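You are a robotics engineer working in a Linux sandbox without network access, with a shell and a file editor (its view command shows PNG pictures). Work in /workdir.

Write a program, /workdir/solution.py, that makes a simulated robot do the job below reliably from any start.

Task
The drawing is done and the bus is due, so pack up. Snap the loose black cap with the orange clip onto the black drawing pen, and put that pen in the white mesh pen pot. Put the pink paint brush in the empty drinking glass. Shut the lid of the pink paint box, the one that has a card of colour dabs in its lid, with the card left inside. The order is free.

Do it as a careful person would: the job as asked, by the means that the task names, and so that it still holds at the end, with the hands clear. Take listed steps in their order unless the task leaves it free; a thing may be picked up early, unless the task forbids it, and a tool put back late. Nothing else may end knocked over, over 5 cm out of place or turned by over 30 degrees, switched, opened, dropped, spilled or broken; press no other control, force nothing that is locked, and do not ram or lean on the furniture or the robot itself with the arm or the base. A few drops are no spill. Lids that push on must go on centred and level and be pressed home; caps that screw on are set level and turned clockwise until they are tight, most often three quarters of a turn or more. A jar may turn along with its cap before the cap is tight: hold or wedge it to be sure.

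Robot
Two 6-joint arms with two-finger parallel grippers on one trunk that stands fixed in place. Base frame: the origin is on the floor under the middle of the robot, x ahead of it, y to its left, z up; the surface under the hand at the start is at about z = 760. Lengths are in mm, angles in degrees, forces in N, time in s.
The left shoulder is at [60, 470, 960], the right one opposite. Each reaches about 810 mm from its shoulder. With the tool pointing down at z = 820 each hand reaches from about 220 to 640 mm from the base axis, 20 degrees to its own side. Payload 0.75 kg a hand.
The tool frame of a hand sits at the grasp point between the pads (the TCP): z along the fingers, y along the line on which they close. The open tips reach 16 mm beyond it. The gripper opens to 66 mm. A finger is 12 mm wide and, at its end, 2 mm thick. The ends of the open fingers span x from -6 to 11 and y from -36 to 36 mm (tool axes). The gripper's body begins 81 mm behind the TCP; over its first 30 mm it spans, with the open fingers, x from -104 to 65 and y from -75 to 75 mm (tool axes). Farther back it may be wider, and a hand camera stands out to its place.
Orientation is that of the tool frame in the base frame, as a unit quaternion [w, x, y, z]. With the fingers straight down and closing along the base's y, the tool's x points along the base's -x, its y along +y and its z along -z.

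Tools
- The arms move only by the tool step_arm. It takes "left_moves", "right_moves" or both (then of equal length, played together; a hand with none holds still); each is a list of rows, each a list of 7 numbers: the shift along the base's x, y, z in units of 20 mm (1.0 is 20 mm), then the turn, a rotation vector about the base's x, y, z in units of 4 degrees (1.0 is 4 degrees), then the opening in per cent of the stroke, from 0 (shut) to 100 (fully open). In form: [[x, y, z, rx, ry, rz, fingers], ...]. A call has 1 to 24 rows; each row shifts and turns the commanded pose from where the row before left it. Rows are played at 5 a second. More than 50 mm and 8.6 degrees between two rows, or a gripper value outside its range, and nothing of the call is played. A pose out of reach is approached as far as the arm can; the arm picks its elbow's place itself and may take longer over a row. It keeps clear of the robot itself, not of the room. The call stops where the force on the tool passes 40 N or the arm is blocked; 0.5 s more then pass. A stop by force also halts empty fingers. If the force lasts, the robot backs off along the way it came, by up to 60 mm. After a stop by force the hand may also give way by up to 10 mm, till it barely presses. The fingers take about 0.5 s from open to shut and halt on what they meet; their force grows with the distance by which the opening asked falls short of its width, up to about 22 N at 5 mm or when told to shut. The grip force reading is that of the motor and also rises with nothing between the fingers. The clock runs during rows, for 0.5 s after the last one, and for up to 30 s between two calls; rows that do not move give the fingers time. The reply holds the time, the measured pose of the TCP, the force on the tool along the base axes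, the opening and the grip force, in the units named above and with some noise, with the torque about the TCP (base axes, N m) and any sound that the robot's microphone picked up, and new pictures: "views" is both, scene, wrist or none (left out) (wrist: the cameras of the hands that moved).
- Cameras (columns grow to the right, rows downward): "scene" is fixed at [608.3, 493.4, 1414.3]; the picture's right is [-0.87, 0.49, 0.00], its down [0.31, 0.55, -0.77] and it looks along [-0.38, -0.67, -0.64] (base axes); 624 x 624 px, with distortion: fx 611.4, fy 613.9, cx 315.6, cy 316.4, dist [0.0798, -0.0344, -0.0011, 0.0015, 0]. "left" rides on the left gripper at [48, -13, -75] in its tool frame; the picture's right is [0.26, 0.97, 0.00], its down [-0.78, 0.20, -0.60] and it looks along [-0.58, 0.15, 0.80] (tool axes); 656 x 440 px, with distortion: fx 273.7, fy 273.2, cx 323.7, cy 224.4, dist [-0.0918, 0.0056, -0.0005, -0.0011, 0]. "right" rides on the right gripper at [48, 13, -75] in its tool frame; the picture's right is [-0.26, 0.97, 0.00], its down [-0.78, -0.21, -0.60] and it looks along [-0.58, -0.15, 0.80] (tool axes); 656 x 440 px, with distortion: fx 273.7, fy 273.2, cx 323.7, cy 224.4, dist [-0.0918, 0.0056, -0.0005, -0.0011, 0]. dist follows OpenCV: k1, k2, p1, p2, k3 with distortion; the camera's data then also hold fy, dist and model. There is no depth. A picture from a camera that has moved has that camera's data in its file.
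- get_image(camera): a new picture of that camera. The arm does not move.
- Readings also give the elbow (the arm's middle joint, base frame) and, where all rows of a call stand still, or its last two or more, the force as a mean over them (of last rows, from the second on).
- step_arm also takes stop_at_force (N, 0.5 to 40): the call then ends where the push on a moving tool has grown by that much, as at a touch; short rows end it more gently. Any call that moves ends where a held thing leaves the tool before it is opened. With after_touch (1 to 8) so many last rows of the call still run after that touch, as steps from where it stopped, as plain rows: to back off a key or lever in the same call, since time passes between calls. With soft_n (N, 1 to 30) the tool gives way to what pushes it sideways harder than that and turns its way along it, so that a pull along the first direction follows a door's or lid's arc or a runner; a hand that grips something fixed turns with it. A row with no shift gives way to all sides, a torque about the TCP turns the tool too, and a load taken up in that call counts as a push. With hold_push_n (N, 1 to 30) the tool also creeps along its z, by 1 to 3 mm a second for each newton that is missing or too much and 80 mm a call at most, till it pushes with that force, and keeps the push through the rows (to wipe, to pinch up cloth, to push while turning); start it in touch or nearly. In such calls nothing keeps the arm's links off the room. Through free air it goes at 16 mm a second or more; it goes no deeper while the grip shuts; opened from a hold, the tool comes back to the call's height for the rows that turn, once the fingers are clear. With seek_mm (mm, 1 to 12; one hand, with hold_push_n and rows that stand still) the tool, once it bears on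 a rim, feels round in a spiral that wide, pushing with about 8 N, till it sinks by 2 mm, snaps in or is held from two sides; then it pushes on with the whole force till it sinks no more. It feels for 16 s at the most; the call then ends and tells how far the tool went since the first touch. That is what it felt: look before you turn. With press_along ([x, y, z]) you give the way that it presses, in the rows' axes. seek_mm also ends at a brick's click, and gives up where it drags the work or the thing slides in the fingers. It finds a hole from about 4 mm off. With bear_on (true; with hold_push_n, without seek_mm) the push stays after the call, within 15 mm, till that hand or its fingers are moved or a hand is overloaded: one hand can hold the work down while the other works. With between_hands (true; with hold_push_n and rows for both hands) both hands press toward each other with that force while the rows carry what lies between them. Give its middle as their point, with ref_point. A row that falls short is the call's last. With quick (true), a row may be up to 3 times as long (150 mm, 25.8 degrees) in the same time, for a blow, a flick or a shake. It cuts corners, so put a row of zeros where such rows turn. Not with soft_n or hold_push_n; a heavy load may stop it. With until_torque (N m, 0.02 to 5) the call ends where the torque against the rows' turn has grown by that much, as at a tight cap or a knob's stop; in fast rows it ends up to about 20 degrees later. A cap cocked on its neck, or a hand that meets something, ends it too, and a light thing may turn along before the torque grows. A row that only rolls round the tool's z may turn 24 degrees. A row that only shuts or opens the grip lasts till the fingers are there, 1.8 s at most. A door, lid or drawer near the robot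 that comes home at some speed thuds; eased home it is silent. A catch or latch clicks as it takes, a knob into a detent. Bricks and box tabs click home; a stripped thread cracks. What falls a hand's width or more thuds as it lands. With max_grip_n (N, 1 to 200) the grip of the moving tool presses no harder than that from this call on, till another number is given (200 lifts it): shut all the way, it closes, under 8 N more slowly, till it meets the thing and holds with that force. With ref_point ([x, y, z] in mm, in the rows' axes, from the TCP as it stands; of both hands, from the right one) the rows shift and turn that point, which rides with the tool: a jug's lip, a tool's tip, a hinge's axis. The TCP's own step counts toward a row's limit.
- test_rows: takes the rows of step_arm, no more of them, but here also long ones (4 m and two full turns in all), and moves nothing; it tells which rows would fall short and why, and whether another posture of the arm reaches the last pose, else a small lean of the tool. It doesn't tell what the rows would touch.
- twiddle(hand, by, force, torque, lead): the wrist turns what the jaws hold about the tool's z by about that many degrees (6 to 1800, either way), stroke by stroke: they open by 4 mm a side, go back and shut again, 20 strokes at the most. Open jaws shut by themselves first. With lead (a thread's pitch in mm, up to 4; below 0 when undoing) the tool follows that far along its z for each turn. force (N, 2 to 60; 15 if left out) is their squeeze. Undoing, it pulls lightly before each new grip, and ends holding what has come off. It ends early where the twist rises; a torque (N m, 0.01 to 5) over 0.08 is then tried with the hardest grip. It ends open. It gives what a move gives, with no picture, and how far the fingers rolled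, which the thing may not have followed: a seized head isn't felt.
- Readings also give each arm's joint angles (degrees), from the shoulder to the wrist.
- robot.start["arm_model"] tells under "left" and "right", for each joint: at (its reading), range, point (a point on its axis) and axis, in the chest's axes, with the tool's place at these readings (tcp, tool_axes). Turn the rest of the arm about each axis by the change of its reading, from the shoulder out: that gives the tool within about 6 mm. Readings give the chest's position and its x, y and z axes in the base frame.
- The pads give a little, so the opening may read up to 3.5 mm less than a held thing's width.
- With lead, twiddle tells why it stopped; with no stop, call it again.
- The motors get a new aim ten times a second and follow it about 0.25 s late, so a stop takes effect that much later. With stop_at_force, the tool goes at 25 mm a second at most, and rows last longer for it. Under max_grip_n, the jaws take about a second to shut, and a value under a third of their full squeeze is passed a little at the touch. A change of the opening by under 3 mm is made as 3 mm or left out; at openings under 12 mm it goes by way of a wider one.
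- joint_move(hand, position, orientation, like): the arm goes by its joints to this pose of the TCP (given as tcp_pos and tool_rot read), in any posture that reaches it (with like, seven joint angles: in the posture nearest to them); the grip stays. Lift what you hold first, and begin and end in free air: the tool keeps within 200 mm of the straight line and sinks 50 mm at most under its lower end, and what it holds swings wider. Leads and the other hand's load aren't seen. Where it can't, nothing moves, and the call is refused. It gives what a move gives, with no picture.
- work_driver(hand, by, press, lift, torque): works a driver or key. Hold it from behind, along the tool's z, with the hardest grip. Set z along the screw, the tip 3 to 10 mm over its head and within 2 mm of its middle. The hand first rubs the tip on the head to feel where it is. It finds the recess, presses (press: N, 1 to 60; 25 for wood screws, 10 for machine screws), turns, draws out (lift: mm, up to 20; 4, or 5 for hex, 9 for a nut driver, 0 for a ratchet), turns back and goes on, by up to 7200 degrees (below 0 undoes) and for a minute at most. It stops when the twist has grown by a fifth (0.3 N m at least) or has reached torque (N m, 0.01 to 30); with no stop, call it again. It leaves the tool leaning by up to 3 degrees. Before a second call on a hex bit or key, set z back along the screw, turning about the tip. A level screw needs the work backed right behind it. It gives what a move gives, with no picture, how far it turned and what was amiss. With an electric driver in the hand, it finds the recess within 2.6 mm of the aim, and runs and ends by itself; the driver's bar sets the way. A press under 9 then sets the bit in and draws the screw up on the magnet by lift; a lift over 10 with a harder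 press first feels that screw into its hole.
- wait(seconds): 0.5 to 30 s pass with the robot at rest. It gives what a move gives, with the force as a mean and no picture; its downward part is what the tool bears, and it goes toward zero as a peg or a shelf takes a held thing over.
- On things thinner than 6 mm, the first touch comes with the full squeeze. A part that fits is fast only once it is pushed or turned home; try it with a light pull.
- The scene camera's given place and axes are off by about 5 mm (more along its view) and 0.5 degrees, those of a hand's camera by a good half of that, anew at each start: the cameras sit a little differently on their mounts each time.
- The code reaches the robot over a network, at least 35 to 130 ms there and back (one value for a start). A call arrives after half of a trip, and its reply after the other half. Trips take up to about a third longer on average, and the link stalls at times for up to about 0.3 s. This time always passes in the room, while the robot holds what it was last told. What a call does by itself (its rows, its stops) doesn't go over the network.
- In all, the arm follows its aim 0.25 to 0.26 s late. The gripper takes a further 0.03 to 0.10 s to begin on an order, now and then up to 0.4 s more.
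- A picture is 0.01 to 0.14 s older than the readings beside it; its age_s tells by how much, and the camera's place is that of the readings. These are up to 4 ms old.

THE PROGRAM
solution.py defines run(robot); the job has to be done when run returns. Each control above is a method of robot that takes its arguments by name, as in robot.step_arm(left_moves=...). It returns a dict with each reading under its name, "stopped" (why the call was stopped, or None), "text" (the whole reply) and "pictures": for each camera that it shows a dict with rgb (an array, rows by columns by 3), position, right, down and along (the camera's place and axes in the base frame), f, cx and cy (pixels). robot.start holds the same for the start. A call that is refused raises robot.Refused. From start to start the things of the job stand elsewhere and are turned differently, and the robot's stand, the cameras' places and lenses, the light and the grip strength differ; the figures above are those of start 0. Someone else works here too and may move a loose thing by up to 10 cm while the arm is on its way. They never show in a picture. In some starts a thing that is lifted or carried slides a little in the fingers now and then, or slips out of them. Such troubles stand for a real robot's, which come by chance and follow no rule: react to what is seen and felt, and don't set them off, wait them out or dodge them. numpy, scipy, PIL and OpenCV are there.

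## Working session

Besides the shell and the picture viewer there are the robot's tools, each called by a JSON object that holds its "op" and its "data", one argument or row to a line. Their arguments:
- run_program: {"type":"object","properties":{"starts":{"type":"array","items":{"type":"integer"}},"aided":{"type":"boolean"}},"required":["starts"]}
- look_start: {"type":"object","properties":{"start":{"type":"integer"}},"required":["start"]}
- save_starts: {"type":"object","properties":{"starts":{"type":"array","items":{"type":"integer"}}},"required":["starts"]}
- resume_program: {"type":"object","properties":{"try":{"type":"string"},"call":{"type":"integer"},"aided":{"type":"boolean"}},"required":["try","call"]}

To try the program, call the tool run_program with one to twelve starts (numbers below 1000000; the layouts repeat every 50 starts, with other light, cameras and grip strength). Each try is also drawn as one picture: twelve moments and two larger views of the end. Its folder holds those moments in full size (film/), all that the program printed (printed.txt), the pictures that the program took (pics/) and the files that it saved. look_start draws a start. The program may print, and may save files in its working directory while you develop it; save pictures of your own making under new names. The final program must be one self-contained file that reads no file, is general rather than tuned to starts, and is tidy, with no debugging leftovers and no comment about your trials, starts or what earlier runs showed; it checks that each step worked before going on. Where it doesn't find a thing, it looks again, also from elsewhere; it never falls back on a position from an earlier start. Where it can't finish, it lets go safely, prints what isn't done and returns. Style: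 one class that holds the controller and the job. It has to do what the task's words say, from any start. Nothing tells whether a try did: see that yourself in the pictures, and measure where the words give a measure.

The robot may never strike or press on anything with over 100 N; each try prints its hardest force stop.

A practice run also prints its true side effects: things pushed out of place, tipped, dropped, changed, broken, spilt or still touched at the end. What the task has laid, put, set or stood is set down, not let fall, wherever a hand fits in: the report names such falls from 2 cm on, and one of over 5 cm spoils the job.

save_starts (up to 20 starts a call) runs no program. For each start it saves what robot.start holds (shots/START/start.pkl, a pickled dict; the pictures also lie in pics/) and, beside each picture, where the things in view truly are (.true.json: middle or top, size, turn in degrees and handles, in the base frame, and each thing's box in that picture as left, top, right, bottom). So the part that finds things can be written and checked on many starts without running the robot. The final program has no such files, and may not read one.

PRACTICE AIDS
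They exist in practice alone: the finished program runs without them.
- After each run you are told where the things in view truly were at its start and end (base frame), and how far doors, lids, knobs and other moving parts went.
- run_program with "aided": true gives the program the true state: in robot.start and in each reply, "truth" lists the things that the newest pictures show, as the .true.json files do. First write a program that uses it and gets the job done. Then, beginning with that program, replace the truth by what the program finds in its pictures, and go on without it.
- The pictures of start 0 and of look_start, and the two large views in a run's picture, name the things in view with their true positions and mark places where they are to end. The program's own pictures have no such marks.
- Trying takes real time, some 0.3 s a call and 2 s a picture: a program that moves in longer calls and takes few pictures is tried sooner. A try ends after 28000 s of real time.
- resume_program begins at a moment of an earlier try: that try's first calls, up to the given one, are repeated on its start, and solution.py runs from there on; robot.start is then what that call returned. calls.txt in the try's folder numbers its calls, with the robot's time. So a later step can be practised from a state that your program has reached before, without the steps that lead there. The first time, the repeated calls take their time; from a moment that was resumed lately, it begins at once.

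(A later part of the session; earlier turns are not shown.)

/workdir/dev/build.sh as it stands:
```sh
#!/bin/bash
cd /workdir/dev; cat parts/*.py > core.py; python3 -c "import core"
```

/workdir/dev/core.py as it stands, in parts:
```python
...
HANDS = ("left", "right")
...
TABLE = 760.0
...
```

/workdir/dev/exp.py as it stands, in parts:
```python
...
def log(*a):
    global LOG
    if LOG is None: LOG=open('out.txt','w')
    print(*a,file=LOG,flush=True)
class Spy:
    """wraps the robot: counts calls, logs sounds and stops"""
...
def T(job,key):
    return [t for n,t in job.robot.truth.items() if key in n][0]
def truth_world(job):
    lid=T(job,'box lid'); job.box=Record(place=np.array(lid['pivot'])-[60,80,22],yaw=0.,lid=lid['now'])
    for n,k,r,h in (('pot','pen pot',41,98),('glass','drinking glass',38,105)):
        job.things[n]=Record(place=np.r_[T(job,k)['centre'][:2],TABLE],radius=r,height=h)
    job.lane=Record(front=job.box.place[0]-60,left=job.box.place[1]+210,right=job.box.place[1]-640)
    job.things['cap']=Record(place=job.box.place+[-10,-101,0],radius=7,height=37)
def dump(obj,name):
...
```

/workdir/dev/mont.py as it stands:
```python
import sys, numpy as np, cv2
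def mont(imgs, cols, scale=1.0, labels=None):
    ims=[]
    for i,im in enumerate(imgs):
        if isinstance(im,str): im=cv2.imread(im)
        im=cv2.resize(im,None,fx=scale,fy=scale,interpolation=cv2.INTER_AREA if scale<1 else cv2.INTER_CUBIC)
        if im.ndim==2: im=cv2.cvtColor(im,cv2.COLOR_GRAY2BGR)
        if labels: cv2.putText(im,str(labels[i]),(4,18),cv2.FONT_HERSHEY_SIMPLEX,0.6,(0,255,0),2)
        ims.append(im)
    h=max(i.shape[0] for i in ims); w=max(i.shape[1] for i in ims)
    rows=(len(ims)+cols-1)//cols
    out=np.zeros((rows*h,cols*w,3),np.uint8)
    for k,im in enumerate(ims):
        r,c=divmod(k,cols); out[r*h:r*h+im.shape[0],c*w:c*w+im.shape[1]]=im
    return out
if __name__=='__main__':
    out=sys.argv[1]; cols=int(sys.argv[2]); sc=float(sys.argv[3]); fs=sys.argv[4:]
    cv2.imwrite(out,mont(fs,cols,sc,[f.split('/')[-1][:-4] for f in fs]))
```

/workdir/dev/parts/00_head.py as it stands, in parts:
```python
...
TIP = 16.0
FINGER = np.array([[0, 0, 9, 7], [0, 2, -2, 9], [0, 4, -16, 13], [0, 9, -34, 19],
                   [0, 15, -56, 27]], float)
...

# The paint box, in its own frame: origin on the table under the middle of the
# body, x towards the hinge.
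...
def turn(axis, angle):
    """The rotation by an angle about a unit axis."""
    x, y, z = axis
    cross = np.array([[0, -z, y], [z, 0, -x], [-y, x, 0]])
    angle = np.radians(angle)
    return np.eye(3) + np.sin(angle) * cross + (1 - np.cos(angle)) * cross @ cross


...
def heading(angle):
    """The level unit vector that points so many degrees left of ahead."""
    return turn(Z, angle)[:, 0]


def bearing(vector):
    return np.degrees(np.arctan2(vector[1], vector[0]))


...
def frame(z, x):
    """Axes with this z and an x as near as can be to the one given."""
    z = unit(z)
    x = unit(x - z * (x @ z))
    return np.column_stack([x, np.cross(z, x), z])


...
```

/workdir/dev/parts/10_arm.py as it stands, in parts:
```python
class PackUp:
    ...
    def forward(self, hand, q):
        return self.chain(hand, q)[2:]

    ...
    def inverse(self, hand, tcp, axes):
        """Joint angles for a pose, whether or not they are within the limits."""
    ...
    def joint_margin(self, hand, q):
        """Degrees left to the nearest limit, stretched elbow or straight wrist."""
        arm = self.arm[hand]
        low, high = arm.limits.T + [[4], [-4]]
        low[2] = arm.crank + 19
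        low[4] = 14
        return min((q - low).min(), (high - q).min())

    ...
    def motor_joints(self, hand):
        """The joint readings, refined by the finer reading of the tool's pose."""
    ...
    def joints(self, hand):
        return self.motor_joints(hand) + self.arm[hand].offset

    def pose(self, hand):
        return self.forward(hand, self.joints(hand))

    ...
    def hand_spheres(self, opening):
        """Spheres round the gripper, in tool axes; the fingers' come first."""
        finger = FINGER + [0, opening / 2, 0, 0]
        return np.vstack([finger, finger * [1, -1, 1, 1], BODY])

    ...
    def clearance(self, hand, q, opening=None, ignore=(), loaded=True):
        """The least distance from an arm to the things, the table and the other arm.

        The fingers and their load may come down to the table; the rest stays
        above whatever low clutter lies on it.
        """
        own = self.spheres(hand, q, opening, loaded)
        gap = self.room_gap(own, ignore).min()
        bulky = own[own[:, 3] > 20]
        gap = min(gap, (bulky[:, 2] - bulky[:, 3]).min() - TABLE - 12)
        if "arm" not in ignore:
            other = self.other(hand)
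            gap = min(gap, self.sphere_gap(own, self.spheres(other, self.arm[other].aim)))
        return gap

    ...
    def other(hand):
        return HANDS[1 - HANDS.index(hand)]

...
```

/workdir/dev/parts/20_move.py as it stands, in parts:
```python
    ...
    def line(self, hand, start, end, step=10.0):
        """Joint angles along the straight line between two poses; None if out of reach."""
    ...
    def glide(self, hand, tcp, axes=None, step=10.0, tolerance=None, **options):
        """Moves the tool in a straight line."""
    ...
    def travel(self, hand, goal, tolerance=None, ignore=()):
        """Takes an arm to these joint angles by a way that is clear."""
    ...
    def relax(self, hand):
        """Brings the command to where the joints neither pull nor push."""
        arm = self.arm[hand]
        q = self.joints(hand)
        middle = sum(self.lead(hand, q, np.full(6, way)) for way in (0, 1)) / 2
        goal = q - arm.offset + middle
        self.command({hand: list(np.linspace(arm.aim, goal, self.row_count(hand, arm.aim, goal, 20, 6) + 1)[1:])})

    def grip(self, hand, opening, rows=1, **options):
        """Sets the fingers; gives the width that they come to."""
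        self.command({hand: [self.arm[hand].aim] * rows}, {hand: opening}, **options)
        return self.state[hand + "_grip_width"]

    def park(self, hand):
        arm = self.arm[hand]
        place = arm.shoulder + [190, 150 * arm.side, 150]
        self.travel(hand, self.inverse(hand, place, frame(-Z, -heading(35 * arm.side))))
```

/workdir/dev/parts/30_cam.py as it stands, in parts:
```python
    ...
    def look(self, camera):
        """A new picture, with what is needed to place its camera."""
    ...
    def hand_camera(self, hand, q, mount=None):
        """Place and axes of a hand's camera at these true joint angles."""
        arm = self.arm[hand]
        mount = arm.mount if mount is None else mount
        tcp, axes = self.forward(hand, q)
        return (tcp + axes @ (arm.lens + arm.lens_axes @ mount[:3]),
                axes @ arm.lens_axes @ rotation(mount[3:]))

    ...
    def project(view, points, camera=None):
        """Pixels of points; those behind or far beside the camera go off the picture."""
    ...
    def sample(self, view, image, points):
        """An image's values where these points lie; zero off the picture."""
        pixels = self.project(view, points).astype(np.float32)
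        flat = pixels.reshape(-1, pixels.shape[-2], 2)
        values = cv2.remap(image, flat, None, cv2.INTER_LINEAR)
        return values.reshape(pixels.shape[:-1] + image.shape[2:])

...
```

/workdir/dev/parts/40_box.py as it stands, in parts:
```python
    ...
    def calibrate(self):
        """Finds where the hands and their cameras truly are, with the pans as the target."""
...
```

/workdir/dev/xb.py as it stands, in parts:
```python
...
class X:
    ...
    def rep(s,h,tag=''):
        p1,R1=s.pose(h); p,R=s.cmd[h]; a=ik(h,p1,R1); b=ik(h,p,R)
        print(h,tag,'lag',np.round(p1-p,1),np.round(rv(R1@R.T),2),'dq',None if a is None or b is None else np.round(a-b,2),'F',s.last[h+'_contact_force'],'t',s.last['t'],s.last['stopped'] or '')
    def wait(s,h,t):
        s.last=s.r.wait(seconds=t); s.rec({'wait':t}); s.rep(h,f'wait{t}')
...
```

```bash
cd /workdir && cat >> dev/exp.py <<'E'
class Pinned(PackUp):
    """calibration with the box pinned at its true place"""
    def fit_calibration(self, sightings):
        spread = np.r_[np.tile([1.5] * 6 + [3, 3, 7] + [0.4] * 3, 2), .1, .1, .02]
        def misses(values):
            place, axes = np.r_[self.box.place[:2] + values[24:26], TABLE], turn(Z, self.box.yaw + values[26])
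            result = []
            for sighting in sightings:
                view = sighting.view
                own = values[12 * HANDS.index(view.camera):][:12]
                camera = self.hand_camera(view.camera, view.q + own[:6], own[6:])
                result.append(self.project(view, place + sighting.pans @ axes.T, camera) - sighting.pixels)
            return result
        def residuals(values):
            parts = [np.r_[(miss - miss.mean(0)).ravel() / 0.25, miss.mean(0) / 0.4] for miss in misses(values)]
            return np.r_[np.concatenate(parts), values / spread]
        values = least_squares(residuals, np.zeros(27), x_scale=spread).x
        return values, np.array([np.sqrt((miss ** 2).sum(1).mean()) for miss in misses(values)])
def save_state(job,name):
    pickle.dump({k:v for k,v in vars(job).items() if k not in('robot','state')},open(name,'wb'))
    log('state saved at call',job.robot.n,'t',job.state['t'])
def load_state(cls,robot,name):
    job=cls.__new__(cls); vars(job).update(pickle.load(open(name,'rb'))); job.robot=Spy(robot); job.state=job.robot.wait(seconds=0.5)
    return job
E
cat > solution.py <<'E'
import sys; sys.path.insert(0,'/workdir/dev')
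from exp import *
def run(robot):
    job=Pinned(Spy(robot)); truth_world(job); true=job.box.place.copy()
    log(job.arm['left'].limits)
    s,e=job.calibrate()
    log('n',len(s),[len(x.pans) for x in s],e)
    for h in HANDS: log(h,job.arm[h].offset,job.arm[h].mount)
    save_state(job,'state.pkl')
    views=[]
    job.grip('right',12)
    job.travel('left',job.inverse('left',np.array([380,60,1020.]),frame(-Y,-Z)),0.6)
    for a in (-90,-45,0,45,90,180):
        q=job.inverse('right',np.array([380,-60,1000.]),frame(-Z,heading(a+180)))
        log(a,q)
        if job.joint_margin('right',q)<0: continue
        job.travel('right',q)
        for cam in ('left','scene'):
            v=job.look(cam); v.qs={h:job.joints(h) for h in HANDS}; views.append(v)
    v=job.look('right'); v.qs={h:job.joints(h) for h in HANDS}; views.append(v)
    dump(dict(views=views,s=s,arm=job.arm,true=true,box=job.box),'cal.pkl')
E
```

```text
(no output)
```

{"op": "run_program", "data": {
  "starts": [0],
  "aided": true
}}

```text
start 0: the program ran to its end; ended at 165 s after 101 calls; force stops 0; side effects: none; picture: runs/008_start0/film.png
truly, at the start (base frame, mm): black drawing pen middle [480.0, -103.0, 765.0], turned 0.0 degrees; pen pot middle [560.0, -130.0, 809.0], turned -90.0 degrees; round paint brush middle [390.0, -248.0, 763.0], turned -69.0 degrees; drinking glass middle [484.0, -276.0, 813.0], turned 173.0 degrees; new paint box lid middle [489.0, 80.0, 836.0], turned to 112.7 degrees (shut 0.0, open 185.0); new umber paint pan middle [375.0, 92.0, 775.0], turned -90.0 degrees; new olive paint pan middle [375.0, 74.0, 775.0], turned -90.0 degrees; new sap green paint pan middle [375.0, 111.0, 775.0], turned -90.0 degrees; new sepia paint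 pan middle [375.0, 55.0, 775.0], turned -90.0 degrees; new sienna paint pan middle [375.0, 130.0, 775.0], turned -90.0 degrees; colour swatch card middle [487.0, 80.0, 834.0], turned -90.0 degrees; new slate paint pan middle [375.0, 37.0, 775.0], turned -90.0 degrees; new indigo paint pan middle [396.0, 92.0, 775.0], turned -90.0 degrees; new turquoise paint pan middle [396.0, 74.0, 775.0], turned -90.0 degrees; new black paint pan middle [375.0, 18.0, 775.0], turned -90.0 degrees; new sky blue paint pan middle [396.0, 111.0, 775.0], turned -90.0 degrees
truly, at the end (base frame, mm): black drawing pen middle [480.0, -103.0, 765.0], turned 0.0 degrees; pen pot middle [560.0, -130.0, 809.0], turned -90.0 degrees; round paint brush middle [390.0, -248.0, 763.0], turned -69.0 degrees; drinking glass middle [484.0, -276.0, 813.0], turned 173.0 degrees; new paint box lid middle [489.0, 80.0, 836.0], turned to 112.7 degrees (shut 0.0, open 185.0); colour swatch card middle [487.0, 80.0, 834.0], turned -90.0 degrees; black pen cap middle [390.0, -21.0, 778.0], turned -90.0 degrees; new black paint pan middle [375.0, 18.0, 775.0], turned -90.0 degrees; new deep green paint pan middle [396.0, 18.0, 775.0], turned -90.0 degrees; new violet paint pan middle [416.0, 18.0, 775.0], turned -90.0 degrees; new sepia paint pan middle [375.0, 55.0, 775.0], turned -90.0 degrees; new olive paint pan middle [375.0, 74.0, 775.0], turned -90.0 degrees; new mint green paint pan middle [396.0, 55.0, 775.0], turned -90.0 degrees; new turquoise paint pan middle [396.0, 74.0, 775.0], turned -90.0 degrees; new slate paint pan middle [375.0, 37.0, 775.0], turned -90.0 degrees; new umber paint pan middle [375.0, 92.0, 775.0], turned -90.0 degrees
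truly, parts that move: new paint box lid turns from 0 (shut) to 185 (open) degrees: 112.7 at the start, 112.7 to 112.7 on the way, 112.7 at the end
```

```bash
cd /workdir && cat runs/008_start0/out.txt && cat > dev/ov.py <<'E'
import sys; sys.path.insert(0,'/workdir/dev')
from exp import *
from mont import mont
def offline(start=0,cls=PackUp,arm=None):
    st=pickle.load(open(f'/workdir/shots/{start}/start.pkl','rb'))
    job=cls(Record(start=st))
    if arm: job.arm=arm
    return job
def bgr(v,gamma=1.0): return (255*(np.clip(v.rgb[...,::-1],0,255)/255.)**gamma).astype(np.uint8).copy()
def poly(job,v,im,pts,col=(0,255,0),sc=1,closed=False):
    px=job.project(v,np.array(pts,float)); 
    if (px<-5e3).any(): return
    cv2.polylines(im,[np.round(((px+.5)*sc-.5)*16).astype(np.int32)],closed,col,1,cv2.LINE_AA,4)
E
python3 - <<'E'
import sys; sys.path.insert(0,'/workdir/dev')
from ov import *
d=pickle.load(open('runs/008_start0/cal.pkl','rb')); job=offline(0,arm=d['arm'])
ims=[]
for v in d['views']:
    if v.camera!='left': continue
    im=cv2.resize(bgr(v,.6),None,fx=2,fy=2,interpolation=cv2.INTER_CUBIC)
    tcp,ax=job.forward('right',v.qs['right'])
    P=lambda pts:tcp+np.array(pts,float)@ax.T
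    for s in (-1,1):
        poly(job,v,im,P([[-6,6*s,16],[6,6*s,16],[6,6*s,0],[-6,6*s,0]]),sc=2,closed=True)
    poly(job,v,im,P([[0,0,0],[10,0,0]]),(0,0,255),2)
    for z in(-81,-111): poly(job,v,im,P([[-104,-75,z],[65,-75,z],[65,75,z],[-104,75,z]]),(255,255,0),2,True)
    ims.append(im[:560,350:1000])
cv2.imwrite('view/m0.png',mont(ims,3))
E
```

```text
[[-175.  175.]
 [-104.   70.]
 [   2.  178.]
 [-175.  175.]
 [-105.  126.]
 [-175.  175.]]
n 18 [24, 27, 25, 23, 20, 24, 23, 25, 26, 24, 25, 23, 24, 20, 27, 27, 27, 27] [1.   0.5  0.79 0.35 0.89 0.31 0.8  0.55 0.47 0.67 0.24 0.42 0.41 0.68 0.29 0.27 0.24 0.38]
left [-0.11 -0.15  0.07  0.38 -0.26  2.63] [-1.14  2.34 -2.1   0.09  0.15 -0.1 ]
right [-0.11 -0.15  0.3   0.3  -0.45  0.6 ] [-2.16 -2.73 13.33 -0.1  -0.09  0.02]
state saved at call 63 t 122.7
-90 [ 52.02  35.16  49.35   0.    95.49 142.02]
-45 [52.02 35.16 49.35  0.   95.49 97.02]
0 [52.02 35.16 49.35  0.   95.49 52.02]
45 [52.02 35.16 49.35  0.   95.49  7.02]
90 [ 52.02  35.16  49.35   0.    95.49 -37.98]
180 [  52.02   35.16   49.35    0.     95.49 -127.98]
```

View /workdir/view/m0.png

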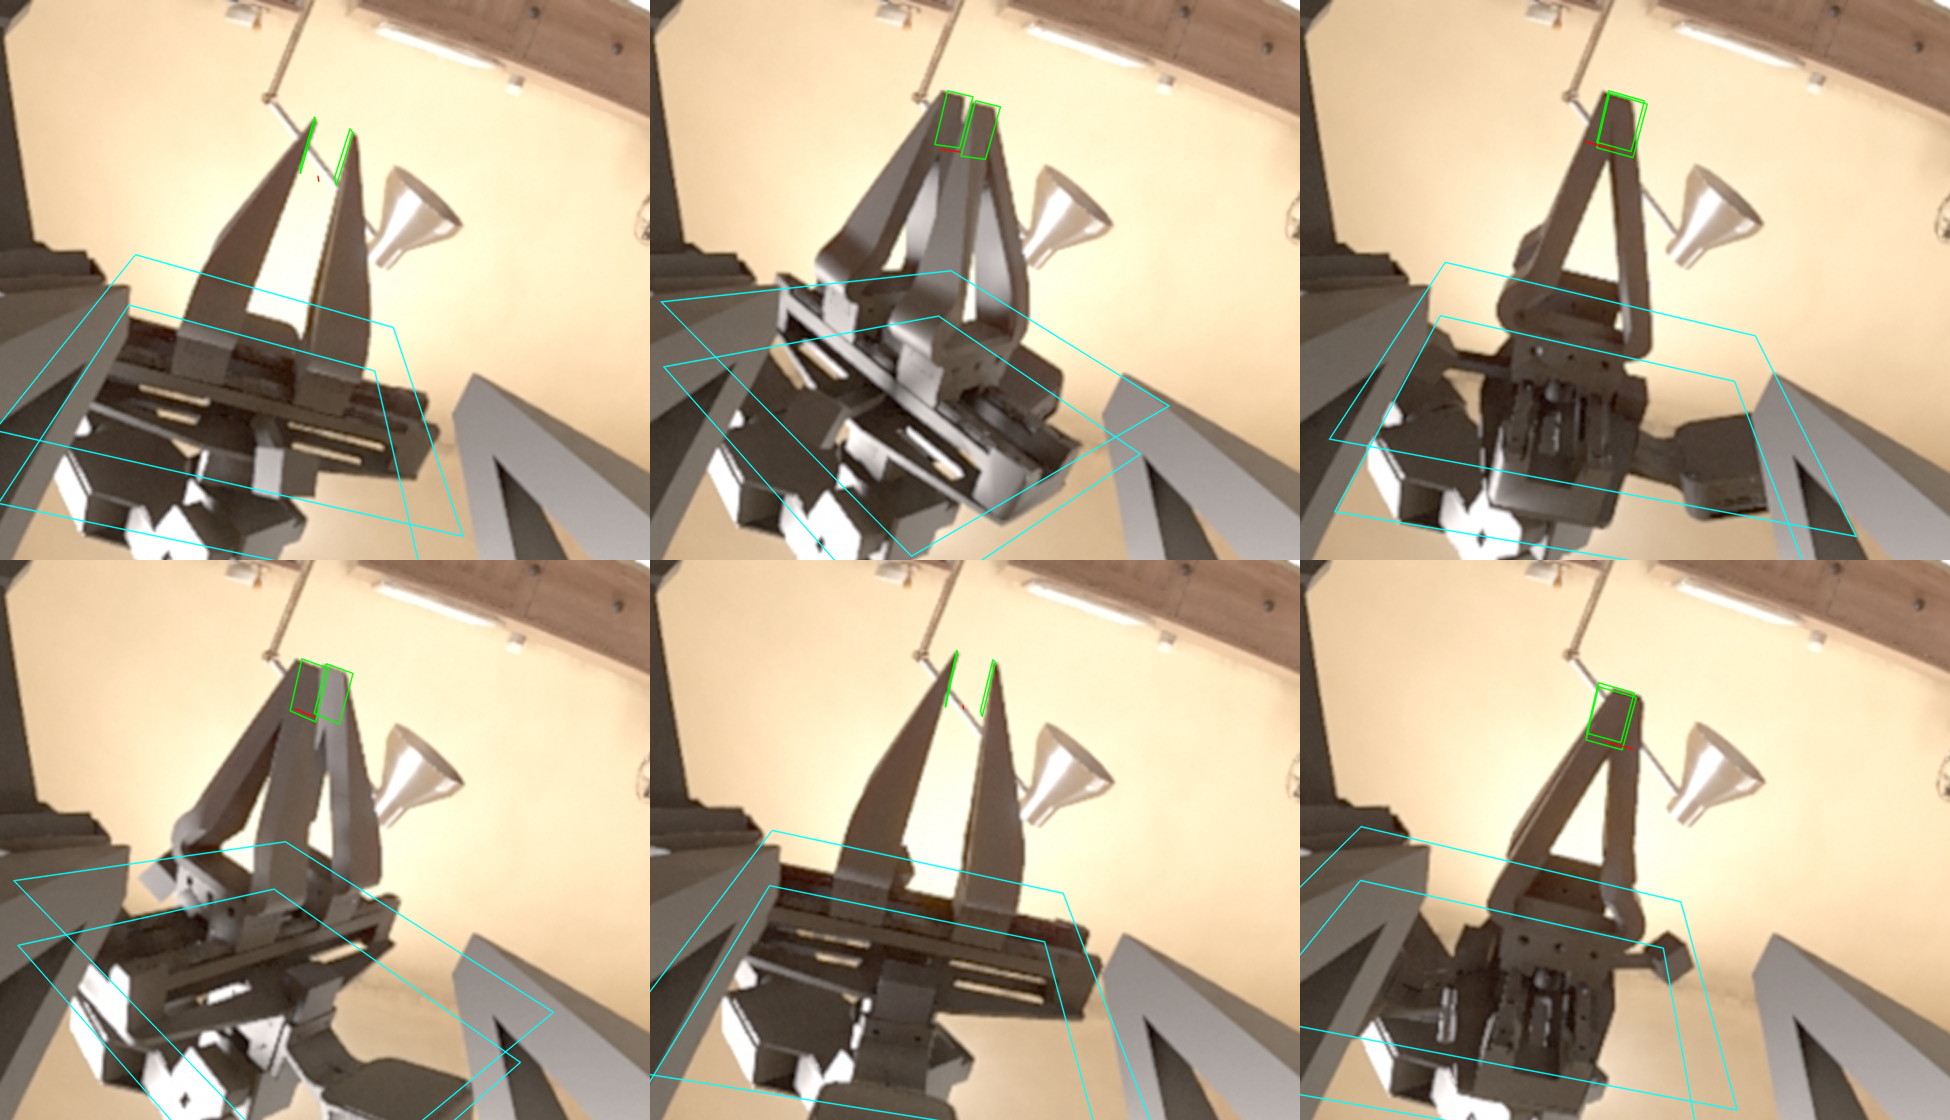

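```bash
cd /workdir && python3 - <<'E'
import sys; sys.path.insert(0,'/workdir/dev')
from ov import *
d=pickle.load(open('runs/008_start0/cal.pkl','rb')); job=offline(0,arm=d['arm'])
vs=[v for v in d['views'] if v.camera=='left']; ims=[]
for v,i in ((vs[2],0),(vs[5],0),(vs[4],1)):
    tcp,ax=job.forward('right',v.qs['right'])
    u,w=np.meshgrid(np.arange(-120,120,.4),np.arange(-200,30,.4))
    pts=tcp+u[...,None]*ax[:,i]+w[...,None]*ax[:,2]
    im=job.sample(v,bgr(v,.55),pts)
    for g in range(-200,121,20):
        c=(0,0,255) if g==0 else (0,200,0)
        cv2.line(im,(int((g+120)/.4),0),(int((g+120)/.4),2000),c,1); cv2.line(im,(0,int((g+200)/.4)),(2000,int((g+200)/.4)),c,1)
    for s in job.hand_spheres(12): cv2.circle(im,(int((s[i]+120)/.4),int((s[2]+200)/.4)),int(s[3]/.4),(255,255,0),1)
    ims.append(im)
cv2.imwrite('view/m0.png',mont(ims,3))
E
```

```text
(no output)
```

View /workdir/view/m0.png

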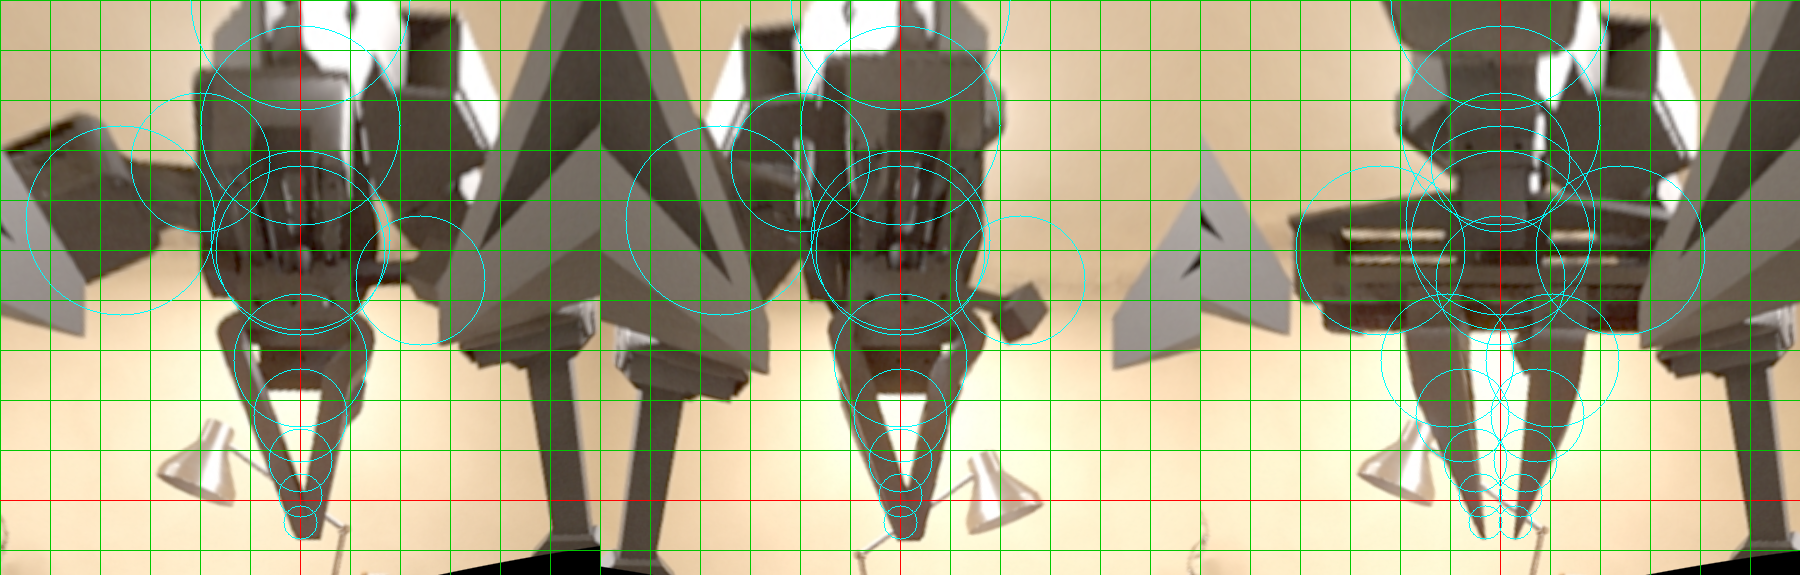

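```bash
cd /workdir && python3 - <<'E'
import re
p='dev/parts/00_head.py'; s=open(p).read()
a=s.index('FINGER = '); b=s.index('# The paint box, in')
s=s[:a]+'''FINGER = np.array([[2, 0, 10, 6], [2, 2, 0, 10], [1, 5, -16, 14], [0, 9, -34, 19],
                   [0, 14, -56, 25]], float)
BODY = np.array([[x, y, -95, 16] for x in (-12, 12) for y in (-62, -31, 0, 31, 62)]
                + [[48, -13, -77, 15], [48, 13, -77, 15], [-75, 0, -118, 37],
                   [-5, 0, -130, 42], [0, 0, -190, 44]], float)

'''+s[b:]
open(p,'w').write(s)
p='dev/parts/10_arm.py'; s=open(p).read()
s=s.replace("bulky = own[own[:, 3] > 20]","bulky = own[own[:, 3] > 14.5]")
open(p,'w').write(s)
E
dev/build.sh
cat > solution.py <<'E'
import sys; sys.path.insert(0,'/workdir/dev')
from exp import *
def rep(job,tag,cams=('left','right')):
    for c in cams: job.look(c)
    log(tag,'call',job.robot.n,[ (k,T(job,k)['centre'],T(job,k)['yaw'],T(job,k)['tilt']) for k in ('drawing pen','pen cap') if any(k in n for n in job.robot.truth)],
        [(job.state[h+'_grip_width'],job.state[h+'_grip_force'],job.state[h+'_contact_force']) for h in HANDS])
def run(robot):
    job=load_state(Pinned,robot,'/workdir/runs/008_start0/state.pkl')
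    h='right'; ax=turn(Y,-10)@frame(-Z,-Y); g=np.array([480,-116.5,765.]); local=np.array([2.3,0,10.5])
    tcp=g-ax@local
    job.grip(h,22)
    q=job.inverse(h,tcp+25*Z,ax); log(q,job.clearance(h,job.inverse(h,tcp,ax)))
    job.travel(h,q,0.6)
    job.glide(h,tcp-2*Z,ax,step=5); log('down',job.pose(h)[0]-tcp)
    job.relax(h); log('relaxed',job.pose(h)[0]-tcp)
    job.grip(h,0); rep(job,'pen gripped',[h])
    job.glide(h,tcp+60*Z,ax); rep(job,'pen lifted',[h])
    job.arm[h].load=Record(end=local+[50,0,0],axis=-X,length=127)
    P=np.array([350,-10,1000.]); axr=frame(-Z,Y)
    job.travel(h,job.inverse(h,P-axr@(local+[50,0,0])-[0,100,0],axr))
    h='left'; ax=turn(X,-20)@frame(-Z,Y); 
    ax=frame(-Z,Y); log(ax)
    cl=np.array([2,0,30.]); mouth=np.array([390,-21,760.]); tcp=mouth-ax@cl
    job.grip(h,26)
    q=job.inverse(h,tcp+35*Z,ax); log(q,job.inverse(h,tcp,ax))
    job.travel(h,q,0.6,ignore=['cap'])
    job.glide(h,tcp,ax,step=5,tolerance=0.6); log('down',job.pose(h)[0]-tcp)
    cl=job.pose(h)[1].T@(mouth-job.pose(h)[0]); cl[1]=0; log(cl)
    rep(job,'before',[h])
    job.grip(h,0); rep(job,'cap gripped',[h])
    job.glide(h,tcp+60*Z+[-15,25,0],ax); rep(job,'cap lifted',[h])
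    del job.things['cap']
    axl=frame(-Y,-X)
    q=job.inverse(h,P+15*Y-axl@cl,axl); log(q)
    job.travel(h,q,0.6)
    h='right'; q=job.inverse(h,P-axr@(local+[50,0,0]),axr); log(q)
    job.travel(h,q,0.6)
    rep(job,'met',['left','right','scene'])
    job.cl=cl; job.P=P; job.axl=axl
    save_state(job,'state.pkl')
    h='left'
    for d in (5,-5,-15,-22,-28,-33,-38,-43,-48):
        ok=job.glide(h,P+d*Y-axl@cl,axl,step=3,free=False)
        log(d,ok,job.pose(h)[0]+job.pose(h)[1]@cl-P,job.pose('right')[0]+job.pose('right')[1]@(local+[50,0,0])-P)
        rep(job,'push')
E
```

```text
(no output)
```

{"op": "resume_program", "data": {
  "try": "008_start0",
  "call": 63,
  "aided": true
}}

```text
start 0: the program ran to its end; ended at 231 s after 111 calls; force stops 1, the hardest at 40 N; side effects: pen is still touched; pen/cap is still touched; picture: runs/009_start0/film.png
truly, at the start (base frame, mm): black drawing pen middle [480.0, -103.0, 765.0], turned 0.0 degrees; pen pot middle [560.0, -130.0, 809.0], turned -90.0 degrees; round paint brush middle [390.0, -248.0, 763.0], turned -69.0 degrees; drinking glass middle [484.0, -276.0, 813.0], turned 173.0 degrees; new paint box lid middle [489.0, 80.0, 836.0], turned to 112.7 degrees (shut 0.0, open 185.0); new umber paint pan middle [375.0, 92.0, 775.0], turned -90.0 degrees; new olive paint pan middle [375.0, 74.0, 775.0], turned -90.0 degrees; new sap green paint pan middle [375.0, 111.0, 775.0], turned -90.0 degrees; new sepia paint pan middle [375.0, 55.0, 775.0], turned -90.0 degrees; new sienna paint pan middle [375.0, 130.0, 775.0], turned -90.0 degrees; colour swatch card middle [487.0, 80.0, 834.0], turned -90.0 degrees; new slate paint pan middle [375.0, 37.0, 775.0], turned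 -90.0 degrees; new indigo paint pan middle [396.0, 92.0, 775.0], turned -90.0 degrees; new turquoise paint pan middle [396.0, 74.0, 775.0], turned -90.0 degrees; new black paint pan middle [375.0, 18.0, 775.0], turned -90.0 degrees; new sky blue paint pan middle [396.0, 111.0, 775.0], turned -90.0 degrees
truly, at the end (base frame, mm): black drawing pen middle [351.0, -76.0, 1002.0], turned -180.0 degrees; pen pot middle [560.0, -130.0, 809.0], turned -90.0 degrees; round paint brush middle [390.0, -248.0, 763.0], turned -69.0 degrees; drinking glass middle [484.0, -276.0, 813.0], turned 173.0 degrees; new paint box lid middle [489.0, 80.0, 836.0], turned to 112.7 degrees (shut 0.0, open 185.0); black pen cap middle [351.0, -34.0, 992.0], turned -29.0 degrees; new black paint pan middle [375.0, 18.0, 775.0], turned -90.0 degrees; colour swatch card middle [487.0, 80.0, 834.0], turned -90.0 degrees; new deep green paint pan middle [396.0, 18.0, 775.0], turned -90.0 degrees; new slate paint pan middle [375.0, 37.0, 775.0], turned -90.0 degrees; new cobalt paint pan middle [396.0, 37.0, 775.0], turned -90.0 degrees; new violet paint pan middle [416.0, 18.0, 775.0], turned -90.0 degrees; new sepia paint pan middle [375.0, 55.0, 775.0], turned -90.0 degrees; new scarlet paint pan middle [416.0, 37.0, 775.0], turned -90.0 degrees; new mint green paint pan middle [396.0, 55.0, 775.0], turned -90.0 degrees; new apricot paint pan middle [437.0, 18.0, 775.0], turned -90.0 degrees
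truly, parts that move: new paint box lid turns from 0 (shut) to 185 (open) degrees: 112.7 at the start, 112.7 to 112.7 on the way, 112.7 at the end
```

```bash
cd /workdir && cat runs/009_start0/out.txt; ls runs/009_start0/pics | grep png | tr '\n' ' '
```

```text
[ 42.85  45.    71.33  -8.13  56.57 -43.09] 2.767130286996448
down [ 0.36 -0.92  2.81]
relaxed [ 0.45 -0.75  2.91]
pen gripped call 15 [('drawing pen', [481.0, -102.0, 765.0], 0.0, 90), ('pen cap', [390.0, -21.0, 778.0], -90.0, 0)] [(66.0, 0.0, [-0.1, 0.6, 0.1]), (8.5, 21.8, [-12.7, -10.5, 1.2])]
pen lifted call 18 [('drawing pen', [481.0, -101.0, 819.0], 0.0, 90), ('pen cap', [390.0, -21.0, 778.0], -90.0, 0)] [(66.0, 0.0, [-0.8, 0.6, -0.5]), (8.5, 22.2, [-0.1, -1.0, -8.3])]
[[ 0.  1. -0.]
 [ 1.  0. -0.]
 [ 0.  0. -1.]]
[ 56.21  62.76  31.04  -0.    86.2  -33.79] [ 56.21  64.71  33.87  -0.    81.41 -33.79]
  [call 25 t 158.8 ] stopped in row 1 (left hand): the force on the tool passed its limit at 40 N (the readings are from after the stop); the commanded pose is now the measured one
down [ 1.6  -4.07 12.36]
[ 6.82  0.   42.23]
before call 37 [('drawing pen', [353.0, -172.0, 1002.0], -180.0, 91), ('pen cap', [390.0, -21.0, 778.0], -90.0, 0)] [(26.0, 0.1, [12.4, -18.0, -6.0]), (8.5, 21.3, [-1.8, -2.2, -0.6])]
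cap gripped call 40 [('drawing pen', [353.0, -172.0, 1002.0], -180.0, 91), ('pen cap', [391.0, -21.0, 779.0], -90.0, 1)] [(10.8, 22.2, [13.2, -18.1, 0.2]), (8.5, 22.5, [-1.0, -1.1, -0.1])]
cap lifted call 43 [('drawing pen', [353.0, -172.0, 1002.0], -180.0, 91), ('pen cap', [369.0, 0.0, 828.0], -91.0, 1)] [(10.8, 21.7, [16.9, -25.7, -2.3]), (8.5, 22.1, [-1.3, -1.2, -0.8])]
[ 36.94  21.43 115.12 118.62  65.59 -52.86]
[ 54.57  29.84  56.42   0.    93.74 144.57]
met call 66 [('drawing pen', [349.0, -72.0, 997.0], 180.0, 90), ('pen cap', [349.0, 22.0, 1000.0], -1.0, 90)] [(10.8, 21.8, [-2.9, 1.3, 2.9]), (8.5, 21.9, [9.3, 14.8, 0.3])]
state saved at call 66 t 195.9
5 True [ 3.11  4.65 -6.24] [-0.22 -0.03  0.81]
push call 71 [('drawing pen', [349.0, -72.0, 997.0], 180.0, 90), ('pen cap', [352.0, 12.0, 994.0], 0.0, 89)] [(10.8, 22.1, [-8.3, 8.6, 3.1]), (8.5, 22.1, [7.6, 12.1, 0.6])]
-5 True [ 5.52 -4.4  -6.73] [-0.26 -0.16  1.87]
push call 76 [('drawing pen', [349.0, -73.0, 998.0], 180.0, 90), ('pen cap', [354.0, 3.0, 994.0], 0.0, 88)] [(10.8, 21.8, [-8.9, 8.8, 3.7]), (8.5, 22.4, [7.0, 10.8, -1.0])]
-15 True [  8.83 -10.69  -6.64] [ 3.41 -3.5   2.44]
push call 81 [('drawing pen', [352.0, -77.0, 997.0], 180.0, 90), ('pen cap', [357.0, -4.0, 993.0], 0.0, 88)] [(10.8, 22.0, [-7.9, 14.1, 2.3]), (8.5, 22.5, [14.9, 17.6, 6.1])]
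-22 True [ 13.08 -14.91  -7.21] [ 7.4  -7.96  1.57]
push call 86 [('drawing pen', [356.0, -81.0, 998.0], 179.0, 90), ('pen cap', [362.0, -8.0, 993.0], 1.0, 89)] [(10.8, 22.1, [-9.4, 18.9, 2.3]), (8.5, 22.3, [14.0, 8.8, 5.3])]
-28 True [ 17.08 -18.31  -8.06] [ 10.02 -10.84   1.66]
push call 91 [('drawing pen', [358.0, -84.0, 999.0], 179.0, 91), ('pen cap', [365.0, -11.0, 993.0], 0.0, 90)] [(10.8, 21.8, [-5.2, 21.0, 1.9]), (8.5, 21.4, [10.7, 3.0, 2.6])]
-33 True [ 22.06 -21.2   -8.32] [ 10.97 -12.57   1.98]
push call 96 [('drawing pen', [359.0, -85.0, 999.0], 179.0, 91), ('pen cap', [369.0, -13.0, 993.0], -8.0, 90)] [(10.8, 22.0, [-6.1, 23.1, 3.7]), (8.5, 21.9, [8.6, -1.5, 2.1])]
-38 True [ 11.67 -32.95 -11.46] [-1.5  -2.93  3.46]
push call 101 [('drawing pen', [349.0, -75.0, 1000.0], -180.0, 89), ('pen cap', [349.0, -26.0, 991.0], -29.0, 90)] [(10.8, 21.8, [-8.4, 7.9, 3.5]), (8.5, 22.0, [3.2, 4.5, -1.1])]
-43 True [  5.64 -41.54 -10.01] [-0.6  -2.68  4.64]
push call 106 [('drawing pen', [349.0, -75.0, 1001.0], -180.0, 89), ('pen cap', [349.0, -31.0, 992.0], -29.0, 90)] [(10.8, 21.9, [-6.1, 9.0, 2.1]), (8.5, 22.1, [4.1, 5.0, 0.9])]
-48 True [  8.14 -44.31  -9.34] [ 1.48 -3.77  5.48]
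push call 111 [('drawing pen', [351.0, -76.0, 1002.0], -180.0, 89), ('pen cap', [351.0, -34.0, 992.0], -29.0, 89)] [(10.8, 22.2, [-9.1, 12.5, 1.7]), (8.5, 22.2, [4.4, 2.8, 0.6])]
098_right.png 101_right.png 123_left.png 126_left.png 130_left.png 152_left.png 154_right.png 155_scene.png 158_left.png 160_right.png 163_left.png 165_right.png 168_left.png 171_right.png 174_left.png 176_right.png 179_left.png 181_right.png 185_left.png 187_right.png 190_left.png 192_right.png 195_left.png 197_right.png 201_left.png 203_right.png 
```

```bash
cd /workdir/runs/009_start0/pics && python3 - <<'E'
import sys,cv2,numpy as np; sys.path.insert(0,'/workdir/dev')
from mont import mont
g=lambda f:(255*(cv2.imread(f)/255.)**.6).astype(np.uint8)
fs=['098_right.png','101_right.png','123_left.png','130_left.png','152_left.png','154_right.png','163_left.png','165_right.png','155_scene.png']
cv2.imwrite('/workdir/view/m0.png',mont([g(f)[:440] for f in fs],3,1.0,fs))
E
```

```text
(no output)
```

View /workdir/view/m0.png

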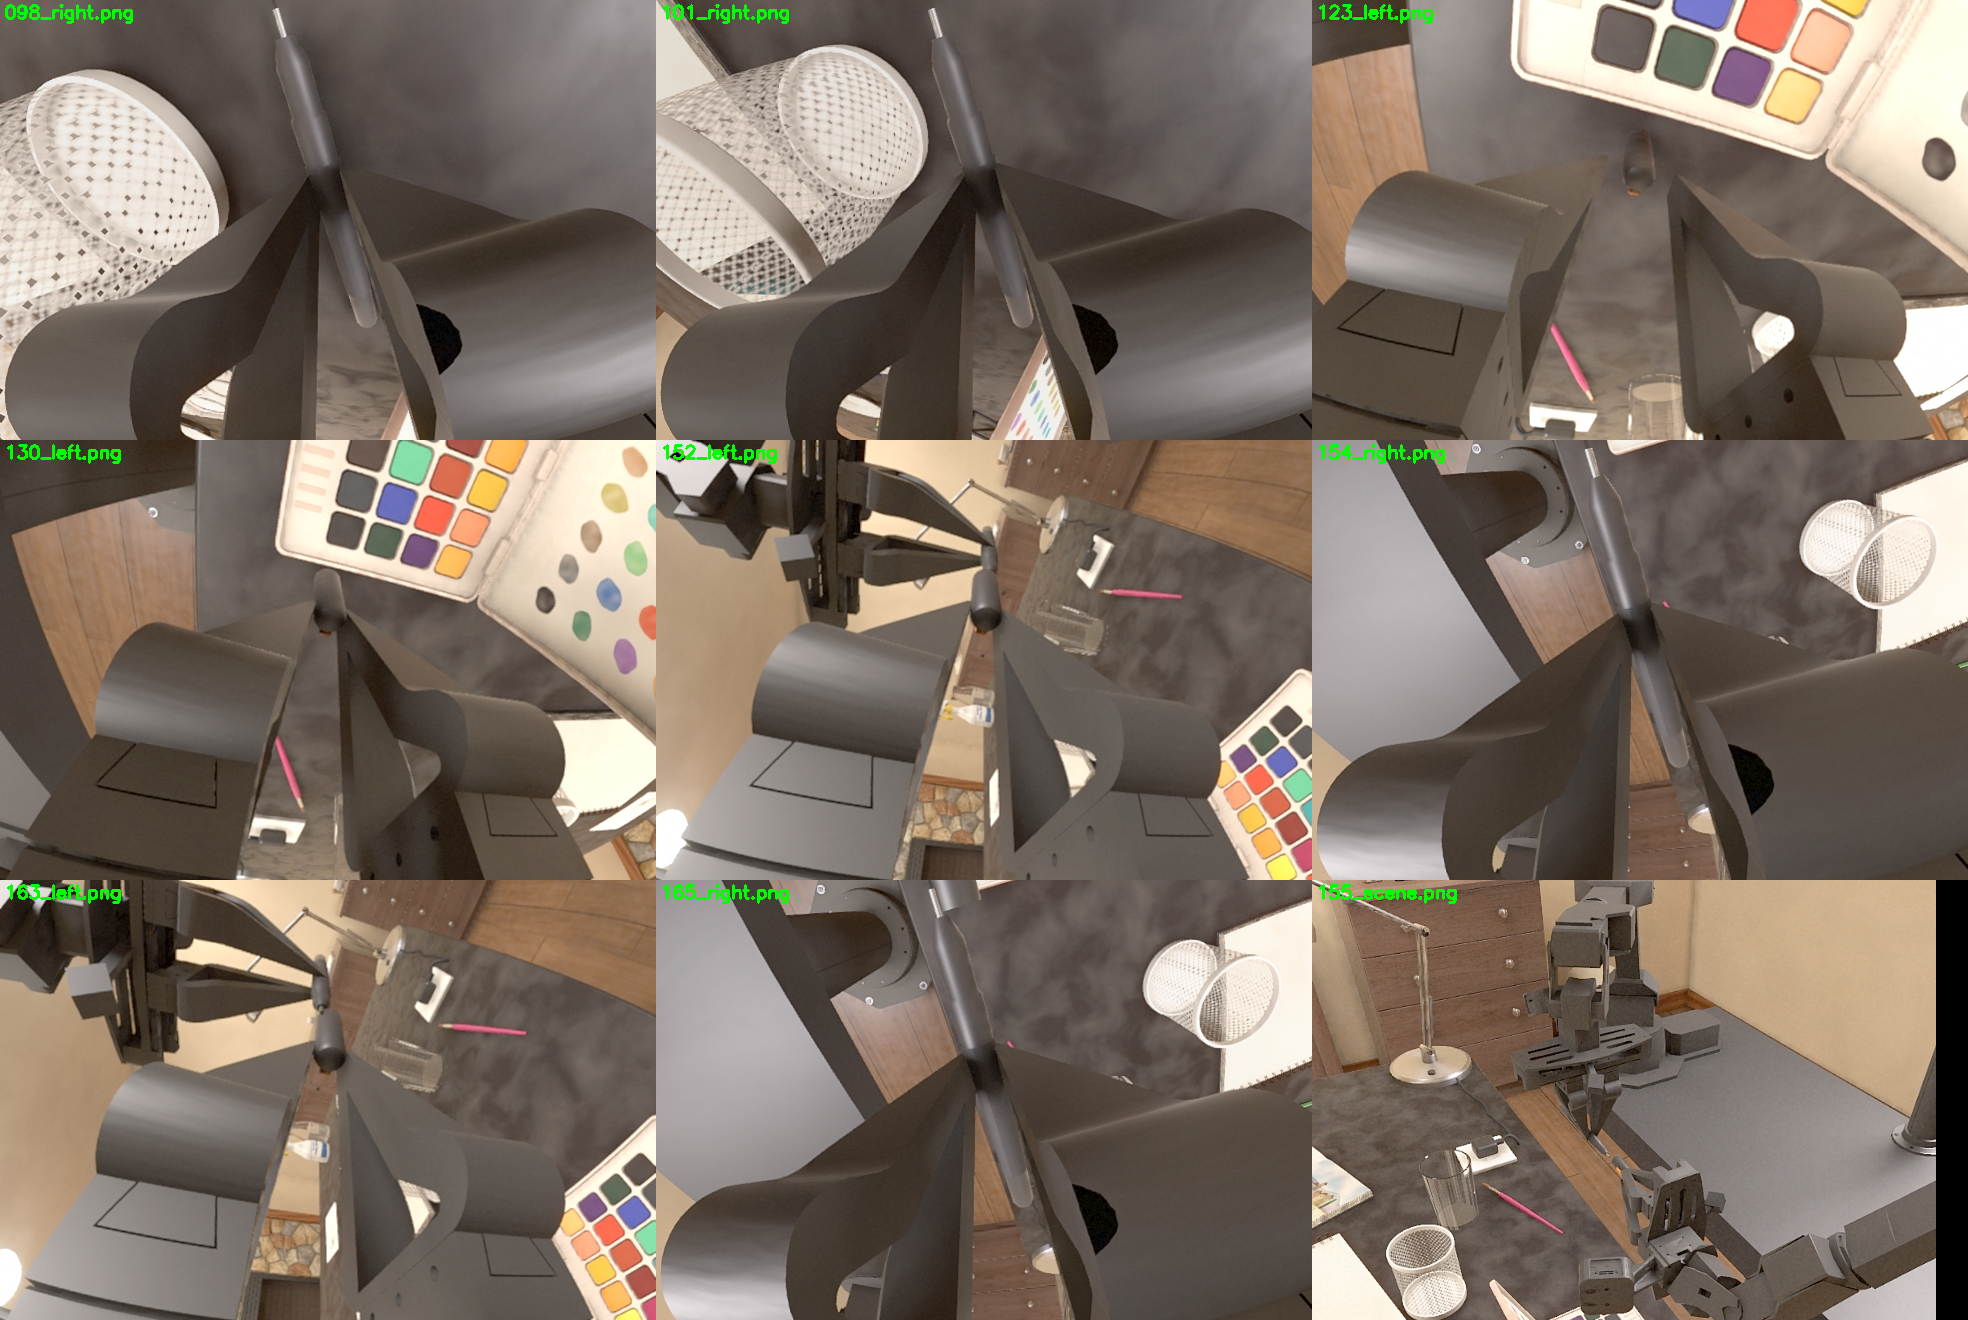

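```bash
cd /workdir
cat > solution.py <<'E'
import sys; sys.path.insert(0,'/workdir/dev')
from exp import *
class D(PackUp):
    data=[]
    def follow(self,paths,free=True,**o):
        before={h:self.motor_joints(h) for h in paths}
        ok=super().follow(paths,free,**o)
        for h in paths: self.data.append((h,ok,before[h],self.arm[h].aim.copy(),self.motor_joints(h),self.arm[h].way.copy(),np.array(paths[h][-1]),self.state[h+'_contact_force'],len(paths[h])))
        return ok
def run(robot):
    job=D(Spy(robot)); truth_world(job); rng=np.random.default_rng(1); D.data=[]
    for h in HANDS:
        job.park(job.other(h)); n=0
        while n<22:
            p=np.array([380,0,980])+rng.uniform(-1,1,3)*[120,200,100]
            arm=job.arm[h]
            ax=turn(Z,bearing(p-arm.shoulder)+rng.uniform(-70,70))@turn(Y,180-rng.uniform(0,90))@turn(Z,rng.uniform(-150,150))
            q=job.inverse(h,p,ax)
            if job.joint_margin(h,q)<8 or job.clearance(h,q)<60 or p[2]<900: continue
            n+=1
            try: job.travel(h,q)
            except Trouble as e: log(e); continue
            for k in range(3):
                d=rng.choice([-1,1],6)*rng.uniform(0.8,2,6)
                job.follow({h:[job.joints(h)+d/2,job.joints(h)+d]})
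    pickle.dump(D.data,open('fr.pkl','wb'))
E
```

```text
(no output)
```

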